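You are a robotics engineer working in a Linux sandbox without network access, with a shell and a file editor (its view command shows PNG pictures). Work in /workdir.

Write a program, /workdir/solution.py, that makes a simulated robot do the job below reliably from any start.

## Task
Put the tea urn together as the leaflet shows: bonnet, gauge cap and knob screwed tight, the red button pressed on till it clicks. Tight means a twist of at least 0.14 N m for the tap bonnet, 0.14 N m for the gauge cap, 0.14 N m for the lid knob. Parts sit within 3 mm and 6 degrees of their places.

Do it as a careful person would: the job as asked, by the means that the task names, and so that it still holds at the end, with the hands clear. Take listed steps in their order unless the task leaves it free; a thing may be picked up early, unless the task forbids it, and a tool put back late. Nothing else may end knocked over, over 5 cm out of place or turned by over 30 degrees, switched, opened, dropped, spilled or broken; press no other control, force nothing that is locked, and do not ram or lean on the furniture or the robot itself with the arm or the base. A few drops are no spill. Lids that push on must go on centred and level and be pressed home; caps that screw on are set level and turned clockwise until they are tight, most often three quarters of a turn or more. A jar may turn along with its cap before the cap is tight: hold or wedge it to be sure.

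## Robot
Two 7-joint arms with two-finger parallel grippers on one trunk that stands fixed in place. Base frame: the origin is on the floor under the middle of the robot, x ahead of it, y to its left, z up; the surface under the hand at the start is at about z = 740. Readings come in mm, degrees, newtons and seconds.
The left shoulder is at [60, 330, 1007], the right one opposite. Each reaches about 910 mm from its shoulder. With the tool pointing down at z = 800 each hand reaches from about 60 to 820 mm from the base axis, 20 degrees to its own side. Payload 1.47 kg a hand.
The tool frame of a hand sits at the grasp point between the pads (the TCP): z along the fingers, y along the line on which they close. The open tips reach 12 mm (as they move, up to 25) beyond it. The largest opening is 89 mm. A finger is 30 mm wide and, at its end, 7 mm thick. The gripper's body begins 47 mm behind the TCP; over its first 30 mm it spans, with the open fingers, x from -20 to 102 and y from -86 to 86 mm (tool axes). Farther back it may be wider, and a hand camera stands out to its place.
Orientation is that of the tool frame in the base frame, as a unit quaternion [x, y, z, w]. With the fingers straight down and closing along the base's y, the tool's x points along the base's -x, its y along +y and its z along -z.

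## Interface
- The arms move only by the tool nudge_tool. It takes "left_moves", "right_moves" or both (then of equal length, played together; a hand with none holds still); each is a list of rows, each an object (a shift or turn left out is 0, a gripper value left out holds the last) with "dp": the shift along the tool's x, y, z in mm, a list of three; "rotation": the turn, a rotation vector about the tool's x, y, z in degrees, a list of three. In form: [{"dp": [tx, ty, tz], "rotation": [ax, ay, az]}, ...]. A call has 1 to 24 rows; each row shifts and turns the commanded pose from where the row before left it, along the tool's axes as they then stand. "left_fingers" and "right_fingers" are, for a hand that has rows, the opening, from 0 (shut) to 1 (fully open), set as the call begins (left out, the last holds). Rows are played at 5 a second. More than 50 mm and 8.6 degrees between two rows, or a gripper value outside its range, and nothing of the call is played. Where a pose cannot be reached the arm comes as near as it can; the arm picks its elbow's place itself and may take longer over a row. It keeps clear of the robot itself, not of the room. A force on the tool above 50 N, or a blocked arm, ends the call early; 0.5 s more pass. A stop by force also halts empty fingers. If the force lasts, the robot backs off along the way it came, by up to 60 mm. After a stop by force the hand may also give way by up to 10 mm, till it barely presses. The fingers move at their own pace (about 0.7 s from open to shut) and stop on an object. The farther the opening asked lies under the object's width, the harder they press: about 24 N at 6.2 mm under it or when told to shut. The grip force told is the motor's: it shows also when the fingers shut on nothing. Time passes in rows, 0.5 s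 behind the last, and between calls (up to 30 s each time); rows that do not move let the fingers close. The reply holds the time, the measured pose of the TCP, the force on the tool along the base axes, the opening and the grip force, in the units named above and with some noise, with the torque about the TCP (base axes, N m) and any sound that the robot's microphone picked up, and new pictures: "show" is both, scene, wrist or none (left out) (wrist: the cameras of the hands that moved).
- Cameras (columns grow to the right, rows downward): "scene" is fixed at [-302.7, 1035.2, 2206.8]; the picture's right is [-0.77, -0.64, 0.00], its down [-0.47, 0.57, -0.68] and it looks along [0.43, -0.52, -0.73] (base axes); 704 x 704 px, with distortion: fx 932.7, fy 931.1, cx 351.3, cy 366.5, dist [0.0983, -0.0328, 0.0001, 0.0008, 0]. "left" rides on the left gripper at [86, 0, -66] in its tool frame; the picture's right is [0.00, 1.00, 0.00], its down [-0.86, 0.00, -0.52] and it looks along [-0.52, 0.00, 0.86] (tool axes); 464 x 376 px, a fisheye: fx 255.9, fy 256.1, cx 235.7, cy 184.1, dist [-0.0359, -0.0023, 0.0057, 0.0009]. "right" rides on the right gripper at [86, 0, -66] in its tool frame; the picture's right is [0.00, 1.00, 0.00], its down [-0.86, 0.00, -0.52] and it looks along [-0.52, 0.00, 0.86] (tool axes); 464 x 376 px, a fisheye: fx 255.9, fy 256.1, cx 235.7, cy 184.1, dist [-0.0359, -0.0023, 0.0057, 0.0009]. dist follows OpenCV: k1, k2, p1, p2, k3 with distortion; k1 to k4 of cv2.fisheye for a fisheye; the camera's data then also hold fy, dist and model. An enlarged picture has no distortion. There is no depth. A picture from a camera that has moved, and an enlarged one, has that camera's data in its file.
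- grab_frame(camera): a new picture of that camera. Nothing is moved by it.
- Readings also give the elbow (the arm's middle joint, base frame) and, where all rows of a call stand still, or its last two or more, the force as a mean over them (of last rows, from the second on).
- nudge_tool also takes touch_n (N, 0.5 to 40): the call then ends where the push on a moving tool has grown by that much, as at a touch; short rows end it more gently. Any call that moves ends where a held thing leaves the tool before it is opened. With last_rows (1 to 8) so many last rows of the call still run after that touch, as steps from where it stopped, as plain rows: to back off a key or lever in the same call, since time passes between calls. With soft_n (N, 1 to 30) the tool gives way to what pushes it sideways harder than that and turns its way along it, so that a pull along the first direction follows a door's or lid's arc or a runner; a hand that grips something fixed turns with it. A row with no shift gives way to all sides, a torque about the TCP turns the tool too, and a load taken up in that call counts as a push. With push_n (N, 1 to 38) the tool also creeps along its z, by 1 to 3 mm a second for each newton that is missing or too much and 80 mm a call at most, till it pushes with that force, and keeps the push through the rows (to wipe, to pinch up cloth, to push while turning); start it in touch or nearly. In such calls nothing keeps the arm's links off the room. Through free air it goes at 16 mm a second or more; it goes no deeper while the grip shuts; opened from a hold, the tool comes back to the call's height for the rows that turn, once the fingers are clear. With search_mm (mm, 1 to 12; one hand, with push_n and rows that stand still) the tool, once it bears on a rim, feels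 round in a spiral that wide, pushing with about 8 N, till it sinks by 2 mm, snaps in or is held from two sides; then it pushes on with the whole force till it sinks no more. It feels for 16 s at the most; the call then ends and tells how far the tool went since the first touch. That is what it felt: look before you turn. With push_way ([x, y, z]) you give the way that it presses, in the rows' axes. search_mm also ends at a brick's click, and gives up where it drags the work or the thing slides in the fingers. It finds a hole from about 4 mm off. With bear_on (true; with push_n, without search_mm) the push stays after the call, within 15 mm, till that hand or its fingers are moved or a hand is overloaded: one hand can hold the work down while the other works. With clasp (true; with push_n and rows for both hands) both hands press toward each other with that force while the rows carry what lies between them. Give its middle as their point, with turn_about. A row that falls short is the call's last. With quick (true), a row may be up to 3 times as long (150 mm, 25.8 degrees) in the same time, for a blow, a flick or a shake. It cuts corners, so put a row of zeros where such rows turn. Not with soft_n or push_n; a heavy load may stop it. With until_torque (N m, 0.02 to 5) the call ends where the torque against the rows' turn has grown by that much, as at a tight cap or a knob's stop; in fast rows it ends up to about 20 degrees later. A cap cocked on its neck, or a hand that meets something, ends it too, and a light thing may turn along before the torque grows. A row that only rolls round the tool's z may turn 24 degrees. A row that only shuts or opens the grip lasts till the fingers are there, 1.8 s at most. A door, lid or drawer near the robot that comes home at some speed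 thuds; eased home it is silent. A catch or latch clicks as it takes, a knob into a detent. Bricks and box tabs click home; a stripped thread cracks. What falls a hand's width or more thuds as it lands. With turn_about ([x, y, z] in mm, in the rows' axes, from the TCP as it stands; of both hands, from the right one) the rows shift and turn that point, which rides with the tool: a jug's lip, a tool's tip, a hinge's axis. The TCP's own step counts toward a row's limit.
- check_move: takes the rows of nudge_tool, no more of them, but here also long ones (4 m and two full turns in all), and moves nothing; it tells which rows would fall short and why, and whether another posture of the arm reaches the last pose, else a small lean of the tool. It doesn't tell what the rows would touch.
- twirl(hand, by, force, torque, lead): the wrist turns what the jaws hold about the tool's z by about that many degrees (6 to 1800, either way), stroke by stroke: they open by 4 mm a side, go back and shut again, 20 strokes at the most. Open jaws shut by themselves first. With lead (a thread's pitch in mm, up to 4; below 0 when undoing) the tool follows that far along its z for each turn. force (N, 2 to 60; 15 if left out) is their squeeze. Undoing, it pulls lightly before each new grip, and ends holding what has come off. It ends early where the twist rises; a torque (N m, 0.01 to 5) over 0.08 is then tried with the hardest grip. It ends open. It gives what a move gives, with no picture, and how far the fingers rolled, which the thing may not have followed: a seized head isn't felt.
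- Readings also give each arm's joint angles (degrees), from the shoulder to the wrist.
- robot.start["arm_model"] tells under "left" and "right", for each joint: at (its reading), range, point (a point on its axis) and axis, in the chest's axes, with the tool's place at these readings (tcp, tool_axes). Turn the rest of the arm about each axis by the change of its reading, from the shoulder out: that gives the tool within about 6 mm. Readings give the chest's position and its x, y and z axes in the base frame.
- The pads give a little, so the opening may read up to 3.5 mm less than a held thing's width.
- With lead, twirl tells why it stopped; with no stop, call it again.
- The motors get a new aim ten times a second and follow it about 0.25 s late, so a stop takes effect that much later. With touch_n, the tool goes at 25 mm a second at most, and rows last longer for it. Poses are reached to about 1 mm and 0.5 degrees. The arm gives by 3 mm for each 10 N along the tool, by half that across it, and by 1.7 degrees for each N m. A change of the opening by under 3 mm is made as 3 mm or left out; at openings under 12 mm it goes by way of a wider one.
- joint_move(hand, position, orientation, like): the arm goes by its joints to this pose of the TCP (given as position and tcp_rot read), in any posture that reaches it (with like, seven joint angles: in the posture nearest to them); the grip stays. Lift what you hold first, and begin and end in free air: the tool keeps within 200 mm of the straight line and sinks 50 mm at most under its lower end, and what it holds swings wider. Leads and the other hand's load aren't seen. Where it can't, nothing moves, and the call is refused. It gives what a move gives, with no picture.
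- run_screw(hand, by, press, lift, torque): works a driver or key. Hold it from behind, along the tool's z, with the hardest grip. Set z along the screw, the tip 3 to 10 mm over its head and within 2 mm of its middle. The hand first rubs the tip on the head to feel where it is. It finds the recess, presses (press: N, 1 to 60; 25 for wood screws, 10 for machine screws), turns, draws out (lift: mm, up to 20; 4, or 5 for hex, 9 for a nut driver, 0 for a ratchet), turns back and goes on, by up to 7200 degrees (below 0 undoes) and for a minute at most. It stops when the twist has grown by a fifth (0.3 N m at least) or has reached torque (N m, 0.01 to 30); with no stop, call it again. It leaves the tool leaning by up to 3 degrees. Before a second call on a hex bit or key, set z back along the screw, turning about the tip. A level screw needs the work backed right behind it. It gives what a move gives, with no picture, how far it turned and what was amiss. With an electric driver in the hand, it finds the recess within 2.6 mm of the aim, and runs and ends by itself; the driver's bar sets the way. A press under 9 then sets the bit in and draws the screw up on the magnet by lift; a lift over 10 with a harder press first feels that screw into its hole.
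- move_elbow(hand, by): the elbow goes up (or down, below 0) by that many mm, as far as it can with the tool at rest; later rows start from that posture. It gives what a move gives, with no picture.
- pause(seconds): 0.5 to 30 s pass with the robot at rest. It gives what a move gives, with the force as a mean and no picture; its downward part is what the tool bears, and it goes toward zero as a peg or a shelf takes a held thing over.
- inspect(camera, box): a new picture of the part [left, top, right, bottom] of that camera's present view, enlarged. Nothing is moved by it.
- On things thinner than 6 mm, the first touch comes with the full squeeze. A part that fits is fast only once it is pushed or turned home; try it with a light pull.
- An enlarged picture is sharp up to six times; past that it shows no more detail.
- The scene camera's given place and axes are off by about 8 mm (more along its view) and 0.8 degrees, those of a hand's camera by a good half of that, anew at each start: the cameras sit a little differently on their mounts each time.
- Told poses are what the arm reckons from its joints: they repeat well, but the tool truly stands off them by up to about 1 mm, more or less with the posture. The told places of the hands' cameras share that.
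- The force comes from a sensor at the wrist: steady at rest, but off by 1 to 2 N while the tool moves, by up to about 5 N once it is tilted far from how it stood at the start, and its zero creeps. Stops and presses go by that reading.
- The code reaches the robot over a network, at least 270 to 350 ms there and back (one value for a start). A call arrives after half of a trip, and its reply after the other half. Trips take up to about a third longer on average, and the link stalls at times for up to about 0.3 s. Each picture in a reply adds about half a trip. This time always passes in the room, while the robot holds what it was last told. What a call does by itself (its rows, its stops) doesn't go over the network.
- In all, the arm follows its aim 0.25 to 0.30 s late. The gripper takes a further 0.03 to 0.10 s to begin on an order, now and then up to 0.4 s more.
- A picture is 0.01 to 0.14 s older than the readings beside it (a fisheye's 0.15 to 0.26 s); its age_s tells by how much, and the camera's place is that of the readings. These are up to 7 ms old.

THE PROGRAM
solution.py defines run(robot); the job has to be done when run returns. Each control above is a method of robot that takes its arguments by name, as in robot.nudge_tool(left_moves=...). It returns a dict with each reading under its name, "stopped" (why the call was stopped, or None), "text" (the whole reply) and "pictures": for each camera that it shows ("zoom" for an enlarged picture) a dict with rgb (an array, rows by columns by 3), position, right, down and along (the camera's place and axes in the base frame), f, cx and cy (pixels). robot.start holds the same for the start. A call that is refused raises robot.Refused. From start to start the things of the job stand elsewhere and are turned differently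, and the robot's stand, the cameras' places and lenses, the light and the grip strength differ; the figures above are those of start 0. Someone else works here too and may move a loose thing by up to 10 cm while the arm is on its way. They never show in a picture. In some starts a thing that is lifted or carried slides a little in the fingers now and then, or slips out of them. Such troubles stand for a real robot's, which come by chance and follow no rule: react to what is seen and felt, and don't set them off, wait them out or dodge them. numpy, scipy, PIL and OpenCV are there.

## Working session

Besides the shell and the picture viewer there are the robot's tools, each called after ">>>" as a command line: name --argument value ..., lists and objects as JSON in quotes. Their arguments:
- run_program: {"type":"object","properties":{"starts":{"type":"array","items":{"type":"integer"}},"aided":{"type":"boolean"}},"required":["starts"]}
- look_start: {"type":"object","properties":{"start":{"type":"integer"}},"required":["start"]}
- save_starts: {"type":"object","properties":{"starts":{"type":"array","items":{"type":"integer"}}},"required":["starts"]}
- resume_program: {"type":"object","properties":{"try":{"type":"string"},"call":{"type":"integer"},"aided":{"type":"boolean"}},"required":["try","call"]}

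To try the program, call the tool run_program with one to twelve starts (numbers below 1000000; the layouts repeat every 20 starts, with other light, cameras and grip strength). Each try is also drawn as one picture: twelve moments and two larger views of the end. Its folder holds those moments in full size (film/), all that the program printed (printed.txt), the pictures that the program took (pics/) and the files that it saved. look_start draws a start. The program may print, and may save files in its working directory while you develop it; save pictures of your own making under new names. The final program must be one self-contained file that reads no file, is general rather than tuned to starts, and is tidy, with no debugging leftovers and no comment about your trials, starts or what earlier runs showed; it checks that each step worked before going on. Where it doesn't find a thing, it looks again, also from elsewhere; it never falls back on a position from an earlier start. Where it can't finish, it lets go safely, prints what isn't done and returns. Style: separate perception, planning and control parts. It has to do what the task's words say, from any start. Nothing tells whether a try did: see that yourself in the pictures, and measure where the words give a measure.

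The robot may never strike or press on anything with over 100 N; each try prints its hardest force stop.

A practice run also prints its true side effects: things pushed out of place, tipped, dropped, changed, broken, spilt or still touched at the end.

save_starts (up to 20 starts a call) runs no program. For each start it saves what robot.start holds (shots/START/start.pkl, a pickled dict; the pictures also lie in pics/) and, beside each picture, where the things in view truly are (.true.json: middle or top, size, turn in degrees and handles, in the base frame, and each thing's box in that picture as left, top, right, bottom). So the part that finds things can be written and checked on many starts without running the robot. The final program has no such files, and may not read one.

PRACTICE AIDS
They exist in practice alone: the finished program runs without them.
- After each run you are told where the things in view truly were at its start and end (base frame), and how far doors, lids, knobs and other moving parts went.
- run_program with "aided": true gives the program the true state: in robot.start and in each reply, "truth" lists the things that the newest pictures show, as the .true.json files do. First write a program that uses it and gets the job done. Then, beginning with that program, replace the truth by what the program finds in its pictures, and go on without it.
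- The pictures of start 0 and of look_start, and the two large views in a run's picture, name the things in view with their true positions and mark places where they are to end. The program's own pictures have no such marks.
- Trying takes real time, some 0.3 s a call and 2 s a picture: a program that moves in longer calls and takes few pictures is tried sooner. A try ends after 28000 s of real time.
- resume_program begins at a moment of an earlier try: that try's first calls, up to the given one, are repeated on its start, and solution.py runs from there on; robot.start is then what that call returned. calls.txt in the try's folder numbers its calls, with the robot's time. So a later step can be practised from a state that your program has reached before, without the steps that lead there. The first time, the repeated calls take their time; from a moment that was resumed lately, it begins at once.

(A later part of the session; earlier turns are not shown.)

```bash
cd /workdir; grep -n "DROPPED tap plunger\|found tap plunger\|^plan tap plunger" runs/031_start31/log.txt | cut -c1-200; sed -n 252,356p runs/031_start31/log.txt | grep -v "lying\|pause" | cut -c1-170 | awk 'NR<14 || NR>16' | head -70
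```

```text
92:plan tap plunger right pitch 10 -> 10 yaw -180 -> -25 risk 2 cost 11 tilt 0 final
123:DROPPED tap plunger h 238 r 142 [ 572.98 -177.27  996.83] ([607.0, -144.0, 747.0], 'tilt', 97, 'age', 0)
194:   found tap plunger [ 606.48 -144.06  747.7 ] tilt 98 low 0.4 sup 0.99
196:plan tap plunger right pitch 20 -> 20 yaw 142 -> -98 risk 5 cost 15 tilt 98 ('to', array([302.55, 136.86, 750.49]), 98)
254:   found tap plunger [263.04 133.86 747.9 ] tilt 97 low 1.0 sup 0.99
256:plan tap plunger right pitch 62 -> 35 yaw 171 -> -150 risk 11 cost 29 tilt 97 ('to', array([300., 140., 740.]), 0)
271:plan tap plunger right pitch 52 -> 39 yaw 171 -> -150 risk 9 cost 30 tilt 97 ('to', array([302.  , 141.15, 740.8 ]), 6)
338:   found tap plunger [262.98 131.56 747.65] tilt 97 low 0.7 sup 1.00
340:plan tap plunger right pitch 52 -> 39 yaw 170 -> -150 risk 9 cost 30 tilt 97 ('to', array([302.  , 141.15, 740.8 ]), 6)
354:plan tap plunger right pitch 52 -> 34 yaw 170 -> -120 risk 9 cost 31 tilt 97 ('to', array([302.29, 143.97, 741.59]), 11)
407:   found tap plunger [301.83 143.48 764.09] tilt 0 low 1.1 sup 0.99
409:plan tap plunger right pitch 10 -> 10 yaw -120 -> -25 risk 2 cost 20 tilt 0 final
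   found tap plunger [263.04 133.86 747.9 ] tilt 97 low 1.0 sup 0.99
   TRUTH examined tap plunger [263.0, 134.0, 747.0] z [732.0, 761.0] tilt 97 yaw -92.0 age 0
plan tap plunger right pitch 62 -> 35 yaw 171 -> -150 risk 11 cost 29 tilt 97 ('to', array([300., 140., 740.]), 0)
#204 392s nudge l 5  p [ 280.   140.5 1046.4] yaw -120.0 f [ 0.7 -0.7 -0.1] m [0.1  0.1  0.01] gap 88.8 0.1 
#205 398s joint l 0  p [ 289.9  520.2 1110.1] yaw 90.2 f [ 0.8 -0.5  0.1] m [0.06 0.12 0.  ] gap 88.8 0.0 
#206 402s joint r 0  p [ 441.9 -274.4 1077.3] yaw -147.7 f [ 0.4 -0.1 -0.4] m [-0.01  0.07 -0.03] gap 24.0 0.0 
#207 joint_move REFUSED it found no way there; nothing moved
   refused [ 25.3 -12.9   1.2 115.9 -29.4  89.1  -6.1] [ 93.3    8.46   0.   107.61 -59.61  88.65 118.64] [ 244.65  137.08 1060.87] -9.100089803338266
#208 406s nudge r 16  p [ 251.5  131.4 1060.7] yaw 173.2 f [0.1 0.2 0. ] m [-0.01  0.02 -0.04] gap 24.0 0.1 
#210 409s nudge r 1  p [ 251.6  131.2 1061.1] yaw 173.4 f [0.3 0.1 0.1] m [ 0.01  0.04 -0.03] gap 24.0 0.2 
#212 411s nudge r 1  p [ 251.6  131.2 1061.1] yaw 173.4 f [0.2 0.2 0.1] m [ 0.    0.04 -0.05] gap 24.0 0.0 
#214 413s nudge r 1  p [ 251.6  131.2 1061.1] yaw 173.4 f [0.1 0.2 0.1] m [ 0.    0.03 -0.04] gap 24.0 0.1 
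TROUBLE tap plunger the right hand can't reach its pose
#218 421s nudge r 1 {'right_fingers': 0.21} p [ 248.1  135.7 1063.5] yaw 170.9 f [0.2 0.  0. ] m [ 0.    0.04 -0.02] gap 19.2 0.0 
#219 422s nudge r 6  p [ 248.3  135.9 1015.1] yaw 171.0 f [0.4 0.2 0.1] m [-0.01  0.07 -0.03] gap 19.2 0.1 
#221 425s nudge r 5  p [ 248.4  136.  1015.2] yaw 170.9 f [0.4 0.2 0.2] m [-0.01  0.07 -0.04] gap 19.2 0.1 
#223 427s nudge r 5  p [ 248.4  136.  1015.2] yaw 170.9 f [0.5 0.2 0.1] m [-0.01  0.08 -0.04] gap 19.2 0.1 
#225 430s joint r 0  p [247.9 136.1 828.9] yaw 170.9 f [ 0.2  0.4 -0.1] m [-0.02  0.02 -0.05] gap 19.2 0.1 
#226 435s nudge r 18 {'touch_n': 4.0} p [248.2 136.5 769.1] yaw 170.9 f [0.3 0.4 0.2] m [-0.02  0.07 -0.06] gap 19.2 0.1 
#227 436s nudge r 1 {'right_fingers': 0.0} p [248.4 135.4 769.2] yaw 170.9 f [0.3 0.5 0.2] m [-0.04  0.05 -0.06] gap 8.0 22.4 
   gap 8.0 22.4 [0.3 0.5 0.2]
#228 438s nudge r 4  p [248.2 135.7 828.4] yaw 170.9 f [ 0.2  0.4 -0.1] m [-0.03  0.04 -0.05] gap 8.0 21.9 
   carrying ['60/253', '60/276', '60/283']
   nearest 245
#229 439s nudge r 1  p [248.1 136.1 828.3] yaw 170.9 f [ 0.3  0.5 -0.1] m [-0.05  0.05 -0.07] gap 8.0 21.9 
#230 joint_move REFUSED it found no way there; nothing moved
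   refused [ 86.5  25.6   0.8 116.8 -60.4  65.  137.7] [ 66.37  43.93   0.    74.88 -11.85  94.09  64.46] [312.04 117.31 840.67] 3.310221432657489
#231 440s nudge r 14  p [255.6 134.2 830.1] yaw 171.9 f [0.1 0.3 0.2] m [-0.03  0.06 -0.05] gap 8.0 21.7 
#233 443s nudge r 8  p [255.5 134.2 830.2] yaw 171.9 f [0.2 0.2 0.1] m [-0.02  0.07 -0.04] gap 8.0 22.1 
#235 445s nudge r 8  p [255.5 134.2 830.2] yaw 171.9 f [0.1 0.3 0.2] m [-0.02  0.06 -0.04] gap 8.0 21.8 
#237 448s nudge r 8  p [255.5 134.2 830.2] yaw 171.9 f [0.2 0.3 0.3] m [-0.02  0.08 -0.05] gap 8.0 22.0 
TROUBLE tap plunger the right hand can't reach its pose
   carrying ['61/303']
   nearest 296
#239 450s nudge r 1  p [255.5 134.2 830.2] yaw 171.9 f [0.1 0.3 0.3] m [-0.03  0.07 -0.04] gap 8.0 22.1 
#240 451s joint r 0  p [248.  134.5 830.4] yaw 170.9 f [ 0.  -0.1  0. ] m [ 0.01  0.05 -0.03] gap 8.0 21.5 
#241 452s nudge r 1  p [248.5 134.5 829.1] yaw 170.8 f [ 0.4  0.2 -0.1] m [-0.02  0.05 -0.05] gap 8.0 21.5 
#242 458s nudge r 24 {'touch_n': 4.0} p [248.2 135.7 768.7] yaw 170.8 f [0.2 0.4 1.1] m [-0.03  0.02 -0.05] gap 8.0 22.5 STOP in row 24 (right hand): touch; 's line, as f
#243 460s nudge r 3 {'touch_n': 4.0} p [248.1 135.5 768.7] yaw 170.8 f [0.2 0.5 1. ] m [-0.03  0.02 -0.05] gap 8.0 21.4 STOP in row 3 (right hand): touch; 's line, as far
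   set down [285.03 128.97 749.38] stopped in row 3 (right hand): the force on the tool changed by as much as was asked; the commanded pose now lies on the row's line, as
#244 461s nudge r 1 {'right_fingers': 0.14} p [248.1 135.4 768.6] yaw 170.8 f [0.1 0.4 0.2] m [-0.03  0.05 -0.07] gap 12.0 0.1 
#245 462s nudge r 1 {'right_fingers': 0.23} p [248.1 135.5 768.7] yaw 170.8 f [0.1 0.4 0.2] m [-0.03  0.05 -0.06] gap 20.0 0.2 
#246 464s nudge r 5  p [248.  134.8 829.3] yaw 170.8 f [0.2 0.3 0.2] m [-0.01  0.05 -0.04] gap 20.0 0.1 
#247 465s nudge r 6  p [248.4 134.7 856.5] yaw 170.8 f [0.1 0.2 0.3] m [ 0.    0.05 -0.03] gap 20.0 0.1 
#249 468s nudge r 5  p [248.3 134.9 856.3] yaw 170.8 f [0.  0.3 0.1] m [-0.02  0.04 -0.04] gap 20.0 0.1 
#251 470s nudge r 5  p [248.3 134.9 856.3] yaw 170.8 f [0.  0.2 0.2] m [-0.01  0.04 -0.04] gap 20.0 0.1 
#253 475s joint r 0  p [ 248.4  135.5 1063.2] yaw 170.9 f [0.4 0.2 0.1] m [-0.01  0.05 -0.04] gap 20.0 0.2 
#254 478s joint r 0  p [ 445.1 -267.  1084. ] yaw -145.9 f [ 0.2  0.6 -0.5] m [-0.1   0.03 -0.01] gap 20.0 0.1 
#255 482s joint r 0  p [ 289.7 -520.7 1110.1] yaw -90.1 f [ 0.2  0.2 -0.4] m [-0.02  0.04  0.01] gap 20.0 0.1 
#256 484s joint l 0  p [ 262.3  132.8 1047.2] yaw 60.0 f [ 1.  -1.  -0.5] m [ 0.13  0.16 -0.01] gap 88.8 0.0 
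#257 486s nudge l 5  p [261.9 133.2 861.9] yaw 60.0 f [ 1.2 -1.4 -0.4] m [ 0.19  0.18 -0.01] gap 88.8 0.1 
#259 inspect left 
#260 490s nudge l 5  p [ 261.9  133.5 1047.1] yaw 60.0 f [ 0.9 -1.  -0.4] m [0.14 0.15 0.  ] gap 88.8 0.0 
#261 493s joint l 0  p [ 262.4  133.2 1047.2] yaw 150.1 f [ 1.4 -0.9 -0.5] m [0.12 0.21 0.  ] gap 88.8 0.0 
#262 495s nudge l 5  p [262.6 132.9 861.6] yaw 150.0 f [ 1.1 -1.4 -1. ] m [0.19 0.17 0.01] gap 88.8 0.0 
#264 inspect left 
#265 498s nudge l 5  p [ 262.2  132.7 1046.4] yaw 150.0 f [ 1.1 -0.8 -0.7] m [ 0.09  0.17 -0.01] gap 88.8 0.1 
#266 501s joint l 0  p [ 262.5  132.7 1047.5] yaw -120.1 f [ 1.  -0.8 -0.6] m [0.11 0.16 0.  ] gap 88.8 0.1 
#267 503s nudge l 5  p [262.1 133.3 861.7] yaw -120.3 f [ 1.  -0.7 -0.4] m [0.1  0.15 0.01] gap 88.8 0.1 
#269 inspect left 
   found tap plunger [262.98 131.56 747.65] tilt 97 low 0.7 sup 1.00
   TRUTH examined tap plunger [263.0, 132.0, 747.0] z [733.0, 761.0] tilt 97 yaw -95.0 age 0
plan tap plunger right pitch 52 -> 39 yaw 170 -> -150 risk 9 cost 30 tilt 97 ('to', array([302.  , 141.15, 740.8 ]), 6)
#270 512s nudge l 5  p [ 261.9  133.3 1047.1] yaw -120.3 f [ 1.  -1.2 -0.3] m [0.16 0.14 0.01] gap 88.8 0.1 
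#271 518s joint l 0  p [ 290.2  520.2 1109.8] yaw 90.3 f [ 1.  -1.3 -0.7] m [0.18 0.16 0.01] gap 88.8 0.0 
#272 521s joint r 0  p [ 444.2 -266.8 1083.9] yaw -146.2 f [-0.2  0.1 -0.7] m [-0.05 -0.02  0.03] gap 20.0 0.1 
#273 525s joint r 0  p [ 247.9  134.  1062.8] yaw 169.7 f [0.1 0.3 0. ] m [-0.02  0.03 -0.05] gap 20.0 0.2 
#274 526s nudge r 6  p [ 247.9  134.3 1013.8] yaw 169.8 f [0.2 0.2 0.2] m [-0.01  0.06 -0.04] gap 20.0 0.0 
#276 528s nudge r 5  p [ 248.1  134.3 1014.1] yaw 169.8 f [0.2 0.3 0.2] m [-0.02  0.06 -0.05] gap 20.0 0.1 
#278 531s nudge r 5  p [ 248.1  134.3 1014.1] yaw 169.8 f [0.2 0.2 0.2] m [-0.02  0.07 -0.04] gap 20.0 0.1 
```

```bash
cd /workdir && ls && wc -l src/*
```

```text
__pycache__
exp
pics
runs
shots
solution.py
src
src_old1
src_old10
src_old2
src_old3
src_old4
src_old5
src_old6
src_old7
src_old8
src_old9
start0
tools
view
   271 src/00_geometry.py
   264 src/10_models.py
   477 src/20_perception.py
   645 src/30_planning.py
   209 src/40_control.py
   184 src/45_grip.py
   400 src/50_job.py
  2450 total
```

```bash
cd /workdir && cat src/30_planning*
```

```text
# ======================================================================================
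# Planning: postures, clearance and grasps
# ======================================================================================

SAFE = 22.0   # a grasp that costs more than this is near the end of the arm's reach or near other things
PLAY, SIDE_PLAY, TIGHT_PLAY = 20.0, 11.0, 5.0   # how much wider the fingers open than a part that stands, lies, or is hemmed in
SIDE_RISE = CARRYING = 60.0   # how high a fallen part is lifted, and how high any part is carried at least


class Arm:
    """The kinematics of one arm, always with the elbow straight up."""

    def __init__(self, start, side):
        model = start["arm_model"][side]
        chest = shift(*start["chest position"])
        chest[:3, :3] = np.array(start["chest axes"], float).T
        self.sign = 1 if side == "left" else -1
        self.home, self.limits = np.array(model["at"]), np.array(model["range"])
        self.points, self.axes = apply(chest, model["point"]), unit(np.array(model["axis"]) @ chest[:3, :3].T)
        self.tool = shift(*apply(chest, model["tcp"]))
        self.tool[:3, :3] = Rotation.from_matrix(chest[:3, :3] @ np.array(model["tool_axes"]).T).as_matrix()
        self.shoulder = self.points[0]

    def forward(self, joints):
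        """The tool's pose, and a point on each joint's axis with that axis."""
        turns = Rotation.from_rotvec(self.axes * np.radians(joints - self.home)[:, None]).as_matrix()
        chain, points, axes = np.eye(4), np.empty((7, 3)), np.empty((7, 3))
        for i, (point, axis, link) in enumerate(zip(self.points, self.axes, turns)):
            points[i], axes[i] = chain[:3, :3] @ point + chain[:3, 3], chain[:3, :3] @ axis
            chain[:3, 3] += chain[:3, :3] @ (point - link @ point)
            chain[:3, :3] = chain[:3, :3] @ link
        return chain @ self.tool, points, axes

    def bearing(self, point):
        return math.degrees(math.atan2(point[1] - self.shoulder[1], point[0] - self.shoulder[0]))

    def solve(self, pose, margin=4.0, bend=0.0):
        """Joint angles for this pose of the tool, or None where it is near a limit or bends the elbow too little."""
        free = [0, 1, 3, 4, 5, 6]
        joints = np.array([-self.sign * self.bearing(place_of(pose)), 5, 0, 95, 0, 85, 0.0])
        tool, _, axes = self.forward(joints)
        joints[6] = math.degrees(math.atan2(np.cross(tool[:3, 0], pose[:3, 0]) @ axes[6], tool[:3, 0] @ pose[:3, 0]))
        for _ in range(25):
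            tool, points, axes = self.forward(joints)
            miss = np.r_[(pose - tool)[:3, 3] / 300, cv2.Rodrigues(pose[:3, :3] @ tool[:3, :3].T)[0].ravel()]
            if norm(miss) < 1e-3:
                joints[6] = wrap(joints[6])
                spare = np.minimum(joints - self.limits[:, 0], self.limits[:, 1] - joints)
                return joints if spare.min() > margin and joints[3] > max(24 + margin, bend) else None
            slopes = np.vstack([np.cross(axes, tool[:3, 3] - points).T / 300, axes.T])[:, free]
            step = np.degrees(np.linalg.solve(slopes.T @ slopes + 1e-3 * np.eye(6), slopes.T @ miss))
            joints[free] += step * min(1.0, 30 / abs(step).max())
        return None

    def arc(self, start, end, count=9):
        """Poses of the tool while the joints go straight from one posture to another."""
        return [self.forward(joints)[0] for joints in np.linspace(start, end, count)]

    def forearm(self, joints):
        """Middles of balls that cover the arm from the elbow to the gripper. The wrist sits in a fork on its outer side."""
        tool, points, axes = self.forward(joints)
        wrist, fork = points[5], 55 * self.sign * axes[5]
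        back = axes[4] * np.sign(axes[4] @ (points[3] - wrist))
        corners = [points[3], wrist + 290 * back, wrist + 210 * back, wrist + 130 * back, wrist + 60 * back + fork,
                   wrist + fork, wrist - 0.15 * fork, *apply(tool, [(0, 0, -285), (0, 0, -215)])]
        return np.vstack([np.linspace(first, last, 3) for first, last in zip(corners, corners[1:])])

    def strain(self, joints):
        """Grows as the arm comes near full stretch or the end of a joint's range, or folds onto its shoulder."""
        spare = np.minimum(joints - self.limits[:, 0], self.limits[:, 1] - joints)
        folded = joints[3] > 162 and abs(joints[4]) > 70
        return float(np.sum(np.maximum(0, 1 - spare / 30) ** 2) * 10 + max(0.0, 55 - joints[3]) / 2
                     + abs(joints[4]) / 15 + 40 * folded)


@dataclass
class Room:
    """What is known to stand where."""
    stand: list                                 # shapes and poses of the robot's own fixed parts
    urn: np.ndarray = None
    holder: np.ndarray = None
    loose: dict = field(default_factory=dict)   # part: pose
    fitted: list = field(default_factory=list)
    clutter: Ground = None                      # things that are no part of the job
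    brink: Ground = None                        # the table's edges

    def site(self, part):
        return self.urn @ shift(*part.site)

    def ceiling(self):
        """Above this height the air is free everywhere."""
        return TABLE + 25 + max([270] + [part.site[2] + part.height for part in self.fitted])

    def fixed(self):
        """Shapes and poses of the urn, of the parts in it, and of the tube's holder."""
        things = [(URN, self.urn), (HOLDER, self.holder), *((part.shape, self.site(part)) for part in self.fitted)]
        return [(shape, pose) for shape, pose in things if pose is not None]

    def blockers(self):
        """What hides the table and the urn's plate from view."""
        return [(BODY, self.urn), *((part.shape, self.site(part)) for part in self.fitted)]

    def things(self, but=None):
        return self.fixed() + [(part.shape, pose) for part, pose in self.loose.items() if part is not but]

    def around(self, point, but=None):
        """The things that may hide this point from a hand's camera."""
        return [(shape, pose) for shape, pose in self.things(but) if norm((place_of(pose) - point)[:2]) < shape.size + 80]

    def ground_at(self, point):
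        """The point over this one that lies on the table or on something flat."""
        points = [np.array([*point[:2], TABLE + rise]) for rise in range(14)]
        return next((trial for trial in points if clearance(self.things(), trial[None] + 0.5 * UP, 1.0) > 0), points[0])

    def is_open(self, point):
        """Whether this point is on the table and clear of the clutter."""
        return min(self.clutter.distance(point[None]), self.brink.distance(point[None]) + 10) > 0

    def crowding(self, points):
        """Grows as these points come near the clutter."""
        low = points[points[:, 2] < TABLE + 290]
        gaps = self.clutter.distance(low) + 0.22 * (low[:, 2] - TABLE)
        return (max(0.0, 45 - gaps.min(initial=45)) / 10) ** 2


def clearance(things, points, enough):
    """How far these points stay from the things; it tells no more than enough."""
    for shape, pose in things:
        near = points[np.linalg.norm(points - pose[:3, 3], axis=1) < shape.size + enough]
        if len(near):
            enough = min(enough, shape.distance(apply(inverse(pose), near)).min())
    return enough


def leeway(arm, room, joints, points, but):
    """How far the forearm and these points of the hand stay from all known things."""
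    things = room.things(but)
    return min(clearance(things + room.stand, points, 30.0), clearance(things, arm.forearm(joints), 80.0) - 50)


@dataclass
class Plan:
    """How one hand takes a part and where it lets it go."""
    side: str
    width: float
    play: float              # by how much the fingers open wider than that as they come down
    in_part: np.ndarray
    grasp: np.ndarray
    release: np.ndarray
    risk: float              # the cost of taking the part
    cost: float
    final: bool = True       # if not, the part is set down on the table, from where it can be taken better

    @property
    def opening(self):
        return min(FULL_OPENING, self.width + self.play)


def is_upright(pose):
    return tilt_of(pose) < 30


def tips_over(pitch):
    """The pose of the finger tips when they reach down to the origin. A leaning hand holds things nearer the pads' lower corner."""
    pad = np.clip(pitch / 2.5, -12, 12)
    return shift(z=(PAD_HALF_WIDTH - 2 - abs(pad)) * math.sin(math.radians(abs(pitch)))) @ attitude(0, pitch) @ shift(x=-pad)


def grasp_in_part(part, grip, pitch):
    """The tool's pose in the part's frame."""
    return shift(*grip, part.floor) @ tips_over(pitch) @ shift(z=-tip_reach(part.width))


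def look_height(part):
    """How far above its grasp the hand stops to look at a part."""
    return part.height - part.floor + 22 + 0.6 * part.radius


def start_height(part, pose):
    """From how far above the hand comes straight down to a part at this pose."""
    return look_height(part) if is_upright(pose) else SIDE_RISE


def hover_pose(part, tool):
    """Where the hand holds a part to look at it and its gates, given the tool's pose with the part at its site."""
    away = unit(-tool[:3, 0] * (1, 1, 0))
    return shift(*(part.hover + part.aside * away)) @ tool


def pose_cost(arm, room, tools, skin, part, margin):
    """The cost of the hand's way through these poses, the lowest first, or None if it can't be done."""
    postures = [arm.solve(tool, 8.0) for tool in tools]
    if any(joints is None or abs(postures[0][6] - joints[6]) > 90 for joints in postures):
        return None
    points = np.vstack([apply(tool, skin) for tool in tools])
    clear = leeway(arm, room, postures[0], points, part)
    if clear < margin:
        return None
    crowding = room.crowding(points) + room.crowding(arm.forearm(postures[0]) - 50 * UP)
    return max(map(arm.strain, postures)) + 60 / clear + abs(postures[0][6]) / 60 + crowding


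def cheapest(arm, room, part, in_part, ways, skin, margin):
    """Cost and first pose of the best of these ways from which the hand can also rise with the part."""
    costs = [(pose_cost(arm, room, tools, skin, part, margin), tools) for tools in ways]
    body = np.vstack([skin, apply(inverse(in_part), part.skin)])
    for cost, tools in sorted((pair for pair in costs if pair[0] is not None), key=lambda pair: pair[0]):
        if way_up(arm, room, tools[-1], body, part):
            return cost, tools[0]
    return None, None


def plan_release(arm, room, part, in_part):
    """The best pose of the tool with the part at its site."""
    skin = hand_shape(part.width + 8).skin(12)
    if part.oblong:
        yaws = [0]
    elif part.site[:2] == TAP:
        yaws = [arm.sign * yaw for yaw in (10, 25, 40)]
    else:
        yaws = range(0, 360, 20)
    tools = [room.site(part) @ turn(z=yaw) @ in_part for yaw in yaws]
    ways = [[*(shift(z=rise) @ tool for rise in np.linspace(part.drop, part.over - part.site[2], 3)),
             hover_pose(part, tool), shift(*part.entry) @ hover_pose(part, tool)] for tool in tools]
    return cheapest(arm, room, part, in_part, ways, skin[skin[:, 2] < -20], 0.5)


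def plan_pick(arm, room, part, in_part, pose, step=15):
    """The best pose of the tool on the part where it stands at this pose."""
    skin = hand_shape(part.width + PLAY).skin(12)
    tools = [pose @ turn(z=yaw) @ in_part for yaw in range(0, 360, 180 if part.oblong else step)]
    ways = [[shift(z=rise) @ tool for rise in np.linspace(0, look_height(part) + 5, 3)] for tool in tools
            if apply(tool, skin)[:, 2].min() > TABLE + 0.6]
    return cheapest(arm, room, part, in_part, ways, skin, 4.0)


def grasps(arms, part, pose, pitches):
    """Each hand that is near enough, with each way of holding the part and the cost of choosing these."""
    for (side, arm), pitch, grip in itertools.product(arms.items(), pitches, part.grips):
        beyond = -arm.sign * pose[1, 3]
        if beyond < 230 and norm(place_of(pose) - arm.shoulder) < 950:
            yield side, grasp_in_part(part, grip, pitch), abs(pitch) / (1.5 if part.thread else 3) + max(0.0, beyond) / 15


def plan_direct(arms, room, part, pose):
    """Ways to bring a part from this pose to its site, the best first."""
    plans = []
    for side, in_part, cost in grasps(arms, part, pose, part.pitches):
        risk, grasp = plan_pick(arms[side], room, part, in_part, pose)
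        more, release = (None, None) if grasp is None else plan_release(arms[side], room, part, in_part)
        if release is not None:
            plans.append(Plan(side, part.width, PLAY, in_part, grasp, release, risk, risk + cost + more))
    return sorted(plans, key=lambda plan: plan.cost)


def free_places(room, part, radius):
    """Places on the open table with this much room round them, the handiest first."""
    places = np.array(list(itertools.product(range(280, 700, 20), range(-480, 481, 20), [TABLE])))
    places = places[np.minimum(room.clutter.distance(places) - 25, room.brink.distance(places)) > radius + 15]
    things = room.things(part) + [(URN, room.urn @ shift(z=-200))]
    gaps = [shape.distance(apply(inverse(pose), places + height * UP)) for shape, pose in things for height in (3, 40)]
    spare = np.minimum(np.min(gaps, axis=0) - radius, 90)
    order = np.argsort(0.15 * abs(places[:, 1]) + 0.15 * abs(places[:, 0] - 450) - spare)
    return apart(places[order][spare[order] > 15], 50)[:14]


def is_free(room, part, points):
    """Whether these points of a part lie on the open table, with room round them."""
    edges = min(room.clutter.distance(points).min() - 25, room.brink.distance(points).min())
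    return min(edges, clearance(room.things(part), points, 16.0)) > 15


def free_spots(room, part):
    """Poses on the open table at which a part could be stood, the handiest first."""
    yaws = range(0, 180, 30) if part.oblong else (0,)
    return [shift(*place) @ turn(z=yaw) for place in free_places(room, part, max(part.radius, part.height / 2)) for yaw in yaws]


def plan_relay(arms, room, part):
    """Ways to set a part down where a hand can take it well, the best first."""
    pose, picks, plans = room.loose[part], [], []
    for side, in_part, cost in grasps(arms, part, pose, (0, 12, 24, 36, -12, -24, -36)):
        risk, grasp = plan_pick(arms[side], room, part, in_part, pose, 10)
        if grasp is not None:
            picks.append(Plan(side, part.width, PLAY, in_part, grasp, None, risk, risk + cost, final=False))
    for spot in free_spots(room, part) if picks else ():
        if not any(plan.risk < SAFE for plan in plan_direct(arms, room, part, spot)):
            continue
        for pick in picks:
            more, release = plan_pick(arms[pick.side], room, part, pick.in_part, spot)
            if release is not None and more < SAFE:
                plans.append(replace(pick, release=release, cost=pick.cost + more))
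        if plans:
            break
    return sorted(plans, key=lambda plan: plan.cost)
< truncated lines 298-370 >
...h the hand may lean low over the table; infinite if it can't be taken."""
    skin = hand_shape(min(opening, FULL_OPENING)).skin(12)
    cost = pose_cost(arm, room, [shift(z=rise) @ tool for rise in np.linspace(0, SIDE_RISE, 3)], skin, part, 1.5)
    if cost is None or (tilt_of(tool) < 160 and room.crowding(apply(tool, skin[skin[:, 2] < -30])) > 8):
        return math.inf
    forearm = arm.forearm(arm.solve(tool))
    free = min(clearance(room.stand, forearm[6:], 80.0), forearm[:, 2].min() - TABLE) > 60
    return cost if free and way_up(arm, room, shift(z=SIDE_RISE) @ tool, skin, part) else math.inf


def plan_lay_down(arm, room, part, hold):
    """Where to let a part go on the open table. If it doesn't stand yet, the hand has to be able to go on from there."""
    def cost_at(pose, hold):
        return leaning_cost(arm, room, part, pose @ hold.in_part, hold.width + SIDE_PLAY)

    points = apply(hold.end, part.skin)
    rests = shift(z=TABLE - points[:, 2].min()) @ hold.end
    onward = side_holds(part, rests, (0, part.tipping))[:5] if 60 < tilt_of(rests) < 120 else []
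    for place in free_places(room, part, min(40.0, norm(np.ptp(points[:, :2], axis=0)) / 2)):
        spots = [shift(*place[:2]) @ turn(z=yaw) for yaw in range(0, 360, 30) if place[1] * arm.sign > -150]
        spots = [spot for spot in spots if is_free(room, part, apply(spot, points))]
        for cost, spot in sorted(((cost_at(spot @ hold.end, hold), spot) for spot in spots), key=lambda pair: pair[0]):
            if cost < SAFE and (not onward or any(cost_at(spot @ rests, other) < SAFE for other in onward)):
                return cost, spot @ hold.end @ hold.in_part
    return None, None


def plan_holds(arms, room, part, pose, holds, limit, play=SIDE_PLAY, final=False):
    """Ways to go on with a part by the best of those holds whose risk is under the limit, the best first."""
    picks, plans = [], []
    for hold, (side, arm) in itertools.product(holds, arms.items()):
        if len(picks) < 12 and pose[1, 3] * arm.sign > -230:
            risk = leaning_cost(arm, room, part, pose @ hold.in_part, hold.width + play)
            if risk < limit:
                picks.append((Plan(side, hold.width, play, hold.in_part, pose @ hold.in_part, None, risk, risk + hold.cost, final), hold))
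    for pick, hold in sorted(picks, key=lambda pair: pair[0].cost)[:3]:
        arm = arms[pick.side]
        more, release = plan_release(arm, room, part, hold.in_part) if final else plan_lay_down(arm, room, part, hold)
        if release is not None:
            plans.append(replace(pick, release=release, cost=pick.cost + more))
    return sorted(plans, key=lambda plan: plan.cost)


def plan_righting(arms, room, part):
    """Safe ways to turn a fallen part upright, or else part of the way.

    The tube can't be stood on the table, so it goes to its site in the hold in which it was turned.
    """
    pose = room.loose[part]
    poses = [pose, pose @ about((0, 0, part.height / 2), turn(x=180))] if part.either_way else [pose]
    upright = (0,) if part.stands else (0, part.tipping / 2, part.tipping)
    for tilts in [upright, *((tilt,) for tilt in sorted(part.tilts)[1:] if tilt < tilt_of(pose) - 20)]:
        final = bool(part.stands) and tilts is upright
        plans = [plan for way in poses for plan in plan_holds(arms, room, part, way, side_holds(part, way, tilts), SAFE, final=final)]
        if plans:
            return sorted(plans, key=lambda plan: plan.cost)
    return []


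def plan_rescue(arms, room, part):
    """Ways to take a part out of a tight spot and put it in the open just as it lies."""
    pose = room.loose[part]
    holds = pinches(part, pose)
    return plan_holds(arms, room, part, pose, holds, math.inf) or plan_holds(arms, room, part, pose, holds, math.inf, TIGHT_PLAY)


def plan_part(arms, room, part):
    """Ways to go on with a part, the best first. One that is awkward to take is first set down elsewhere."""
    if not is_upright(room.loose[part]):
        return plan_righting(arms, room, part) or plan_rescue(arms, room, part)
    plans = plan_direct(arms, room, part, room.loose[part])
    if not part.stands and not any(plan.risk < SAFE for plan in plans):
        relays = plan_relay(arms, room, part)
        plans = sorted(plans + relays, key=lambda plan: plan.risk + (0 if plan.final else 8))
    return plans or plan_rescue(arms, room, part)


def looks_from(arm, room, point, height):
    """Up to three poses at this height from which the hand sees a point on the table well, from sides that lie far apart."""
    skin, choices, looks = hand_shape(FULL_OPENING).skin(20), [], {}
    for yaw, pitch in itertools.product(range(0, 360, 30), (0, 25)):
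        tool = shift(*point[:2], TABLE) @ attitude(yaw, pitch) @ shift(z=-height)
        cost = pose_cost(arm, room, [tool], skin, None, 12.0)
        if cost is not None and cost < 1.5 * SAFE and room.crowding(apply(tool, skin)) < 2 and way_up(arm, room, tool, skin):
            choices.append((cost + pitch / 5, yaw, tool))
    for _, yaw, tool in sorted(choices, key=lambda choice: choice[0]):
        if len(looks) < 3 and all(abs(wrap(yaw - other)) >= 90 for other in looks):
            looks[yaw] = tool
    return sorted(looks.values(), key=lambda tool: arm.solve(tool)[6])


def plan_looks(arms, room, point, height):
    """The hand that sees a point on the table from the most sides, and its poses: higher up where there is too little room."""
    choices = [(side, looks_from(arm, room, point, height + rise)) for rise in (0, 70) for side, arm in
               sorted(arms.items(), key=lambda pair: -point[1] * pair[1].sign) if point[1] * arm.sign > -120]
    return next((choice for choice in choices if len(choice[1]) > 1), max(choices, key=lambda choice: len(choice[1])))


def plan_stroke(arm, room, part, tool, axis):
    """The angles, from this pose, between which the hand can turn about a part that it screws on."""
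    skin = hand_shape(part.width + 10).skin(12)
    skin = skin[skin[:, 2] < -20]

    def limit(step):
        angle, joints = 0, arm.solve(tool, 1.0)
        while joints is not None and abs(angle) < 330:
            pose = about(axis, turn(z=angle + step)) @ tool
            ahead = arm.solve(pose, 12.0)
            if ahead is None or abs(ahead - joints).max() > 20:
                break
            if leeway(arm, room, ahead, apply(shift(z=-part.thread) @ pose, skin), part) < 3:
                break
            angle, joints = angle + step, ahead
        return angle

    return limit(5), limit(-5)


def foot_pose(facing, point, height, fulcrum=None):
    """A part's pose with its foot at this height over a point: upright, or on the line to a fulcrum."""
    pose = shift(*point[:2], TABLE + height) @ turn(z=facing)
    if fulcrum is None:
        return pose
    lean = turn(*np.degrees(np.cross(UP, unit(fulcrum - point))))
    return about(point, lean) @ pose


def descent(first, last, marks):
    """Heights on the way down: in short steps near the marks, where a touch is likely."""
    heights = [first]
    while heights[-1] > last:
        near = any(-3 < heights[-1] - mark < 8 for mark in marks)
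        heights.append(max(last, heights[-1] - (1.0 if near else 4.0)))
    return heights


# Where to try when a part comes down on an edge. Pictures are least sure along x, the way to the camera.
PECKS = [(0, 0), (-1, 0), (1, 0), (-0.5, -0.9), (0.5, 0.9), (-0.5, 0.9), (0.5, -0.9), (-2, 0), (2, 0),
         (1.5, 0.9), (-1.5, -0.9), (1.5, -0.9), (-1.5, 0.9), (0, 1.8), (0, -1.8)]
SIDE_PECKS = [(0, 0), (0, 1), (0, -1), (0, 2), (0, -2), (0, 3), (0, -3)]


def can_rise(room, pose, body, height):
    """Whether nothing overhangs the hand for this far up."""
    return all(clearance(room.fixed(), apply(shift(z=rise) @ pose, body), 6.0) > 5 for rise in spaced(0, height, 25) if rise > 12)


def way_up(arm, room, pose, body, but=None, wary=True):
    """Poses from this one to above the ceiling: straight up, and sideways where the arm's reach ends or something overhangs."""
    way, bend = [pose], 31.0 * wary
    need = room.ceiling() - apply(pose, body)[:, 2].min()
    if need <= 0:
        return way
    if arm.solve(shift(z=need) @ pose, 1.0, bend) is not None and (not wary or can_rise(room, pose, body, need)):
        return [pose, shift(z=need) @ pose]
    for rise in np.diff(spaced(0, need, 30)):
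        choices = []
        for aside in 0, 15, 30, 50:
            for row in circle(aside, rise, step=aside / 2)[:, :3] if aside else [rise * UP]:
                trial = shift(*row) @ way[-1]
                joints = arm.solve(trial, 1.0, bend)
                if joints is not None:
                    points = np.vstack([apply(blend(way[-1], trial, share), body) for share in (0.5, 1)])
                    choices.append((leeway(arm, room, joints, points, but) - room.crowding(points), trial))
            if choices and max(clear for clear, _ in choices) > 8:
                break
        else:
            return None
        way.append(max(choices, key=lambda choice: choice[0] + arm.solve(choice[1], 1.0)[3] / 2)[1])
    return way


def way_across(arm, room, first, last, body, depth=0):
    """Joint moves between two poses above the ceiling, with stops where one move would stray."""
    start, end = arm.solve(first, 1.0), arm.solve(last, 1.0)
    if start is not None and end is not None and depth < 2:
        poses = arm.arc(start, end)
        sag = room.ceiling() - min(apply(pose, body)[:, 2].min() for pose in poses)
        if sag > 10 or norm((poses[4] - blend(first, last, 0.5))[:3, 3]) > 120:
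            halfway = way_up(arm, room, poses[4], body)
            if halfway:
                return (way_across(arm, room, first, halfway[-1], body, depth + 1)
                        + way_across(arm, room, halfway[-1], last, body, depth + 1))
    return [(last, end)]


def plan_route(arm, room, here, body, goal, last_body):
    """The way to a goal: poses up to the free air, joint moves across it, and poses down again."""
    up, down = (way_up(arm, room, *end) or way_up(arm, room, *end, wary=False) for end in ((here, body), (goal, last_body)))
    if up is None or down is None or arm.solve(goal, 1.0) is None:
        return None
    across = way_across(arm, room, up[-1], down[-1], body) if mismatch(up[-1], down[-1]) > 0.1 else []
    return up[1:], across, down[-2::-1]


def least_height(room, points, margin):
    """How low over the table these points can come down from the ceiling, keeping this margin."""
    things, height = room.things() + room.stand, room.ceiling() - TABLE
    points = points + (TABLE - points[:, 2].min()) * UP
    for lower in spaced(height, CARRYING, 20)[1:]:
        if clearance(things, points + lower * UP, margin) < margin or room.crowding(points + lower * UP):
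            break
        height = lower
    return height


def hops(arm, way, postures, slack):
    """Joint moves that follow a way of poses, straying from each by no more than its slack."""
    strays = [norm((pose - passed)[:3, 3]) for pose, passed in zip(way, arm.arc(postures[0], postures[-1], len(way)))] / slack
    worst = int(np.argmax(strays))
    if strays[worst] < 1 or worst in (0, len(way) - 1):
        return [(way[-1], postures[-1])]
    return [hop for half in (slice(worst + 1), slice(worst, None)) for hop in hops(arm, way[half], postures[half], slack[half])]


def ways_round(urn, way, load):
    """Ways like this one that take a load round either side of the urn, if this one takes it across: what falls in is lost."""
    places = np.array([complex(*(apply(pose, load) - place_of(urn))[:2]) for pose in way])
    first, last, shares = places[0], places[-1], np.linspace(0, 1, len(way))
    if abs(places).min() > min(abs(first), abs(last), 125) - 15 or min(abs(first), abs(last)) < 90:
        return
    short = np.angle(last / first)
    for sweep in short, short - math.copysign(2 * math.pi, short):
        aside = np.linspace(abs(first), abs(last), len(way)) * np.exp(1j * (np.angle(first) + sweep * shares)) - places
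        yield [shift(step.real, step.imag) @ pose for step, pose in zip(aside, way)]


def low_route(arm, room, here, way, goal, body):
    """A route along a way that is no higher than the things on it ask for, or None if the arm can't follow it."""
    clouds = np.array([apply(pose, body) for pose in way])
    gone = np.r_[0, np.cumsum(np.linalg.norm(np.diff(clouds[..., :2], axis=0), axis=2).max(axis=1))]
    lows = clouds[..., 2].min(axis=1) - TABLE
    margins = np.minimum(30, 2 + 0.3 * np.minimum(gone, gone[-1] - gone))
    needs = np.array([lows[0], *map(least_height, itertools.repeat(room), clouds[1:-1], margins[1:-1]), lows[-1]])
    heights = np.max(needs - 1.5 * np.maximum(abs(gone[:, None] - gone) - 25, 0), axis=1)
    way = [shift(z=height - low) @ pose for pose, height, low in zip(way, heights, lows)]
    postures = [arm.solve(pose, 1.0, 31.0) for pose in way]
    if any(joints is None or clearance(room.things(), arm.forearm(joints), 80.0) < 55 for joints in postures):
        return None
    if abs(np.diff(postures, axis=0)).max() > 90:
        return None
    if not (can_rise(room, here, body, heights[0] - lows[0]) and can_rise(room, goal, body, heights[-1] - lows[-1])):
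        return None
    return way[:1], hops(arm, way, postures, 1 + (margins + heights - needs) / 2), [goal]


def best_low_route(arm, room, here, goal, body, load):
    """A low route for a hand with a load at this point, round the urn if that can be done; None if there is none."""
    start, end = arm.solve(here, 1.0), arm.solve(goal, 1.0)
    if start is None or end is None:
        return None
    direct, fine = (arm.arc(start, end, 3 + int(mismatch(here, goal) / step)) for step in (15, 10))
    routes = (low_route(arm, room, here, way, goal, body) for way in (*ways_round(room.urn, fine, load), direct))
    return next(filter(None, routes), None)


def plan_carry(arm, room, here, goal, body, load):
    """The route for a hand with a load: low all the way, else from the free air over one end or both, else high."""
    route = best_low_route(arm, room, here, goal, body, load)
    high = None if route else plan_route(arm, room, here, body, goal, body)
    if high is None or not high[1]:
        return route or high
    up, across, down = high
    first, last = (up or [here])[-1], across[-1][0]
    for before, start, end, after in ([], here, last, down), (up, first, goal, []), (up, first, last, down):
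        route = best_low_route(arm, room, start, end, body, load)
        if route:
            return before + route[0], route[1], route[2] + after
    return high


def within_reach(arm, pose):
    """This pose, drawn towards the shoulder as far as the arm needs it to be."""
    inward = unit((arm.shoulder - place_of(pose)) * (1, 1, 0))
    trials = (shift(*(way * inward)) @ pose for way in range(0, 200, 15))
    return next((trial for trial in trials if arm.solve(trial) is not None), None)
```

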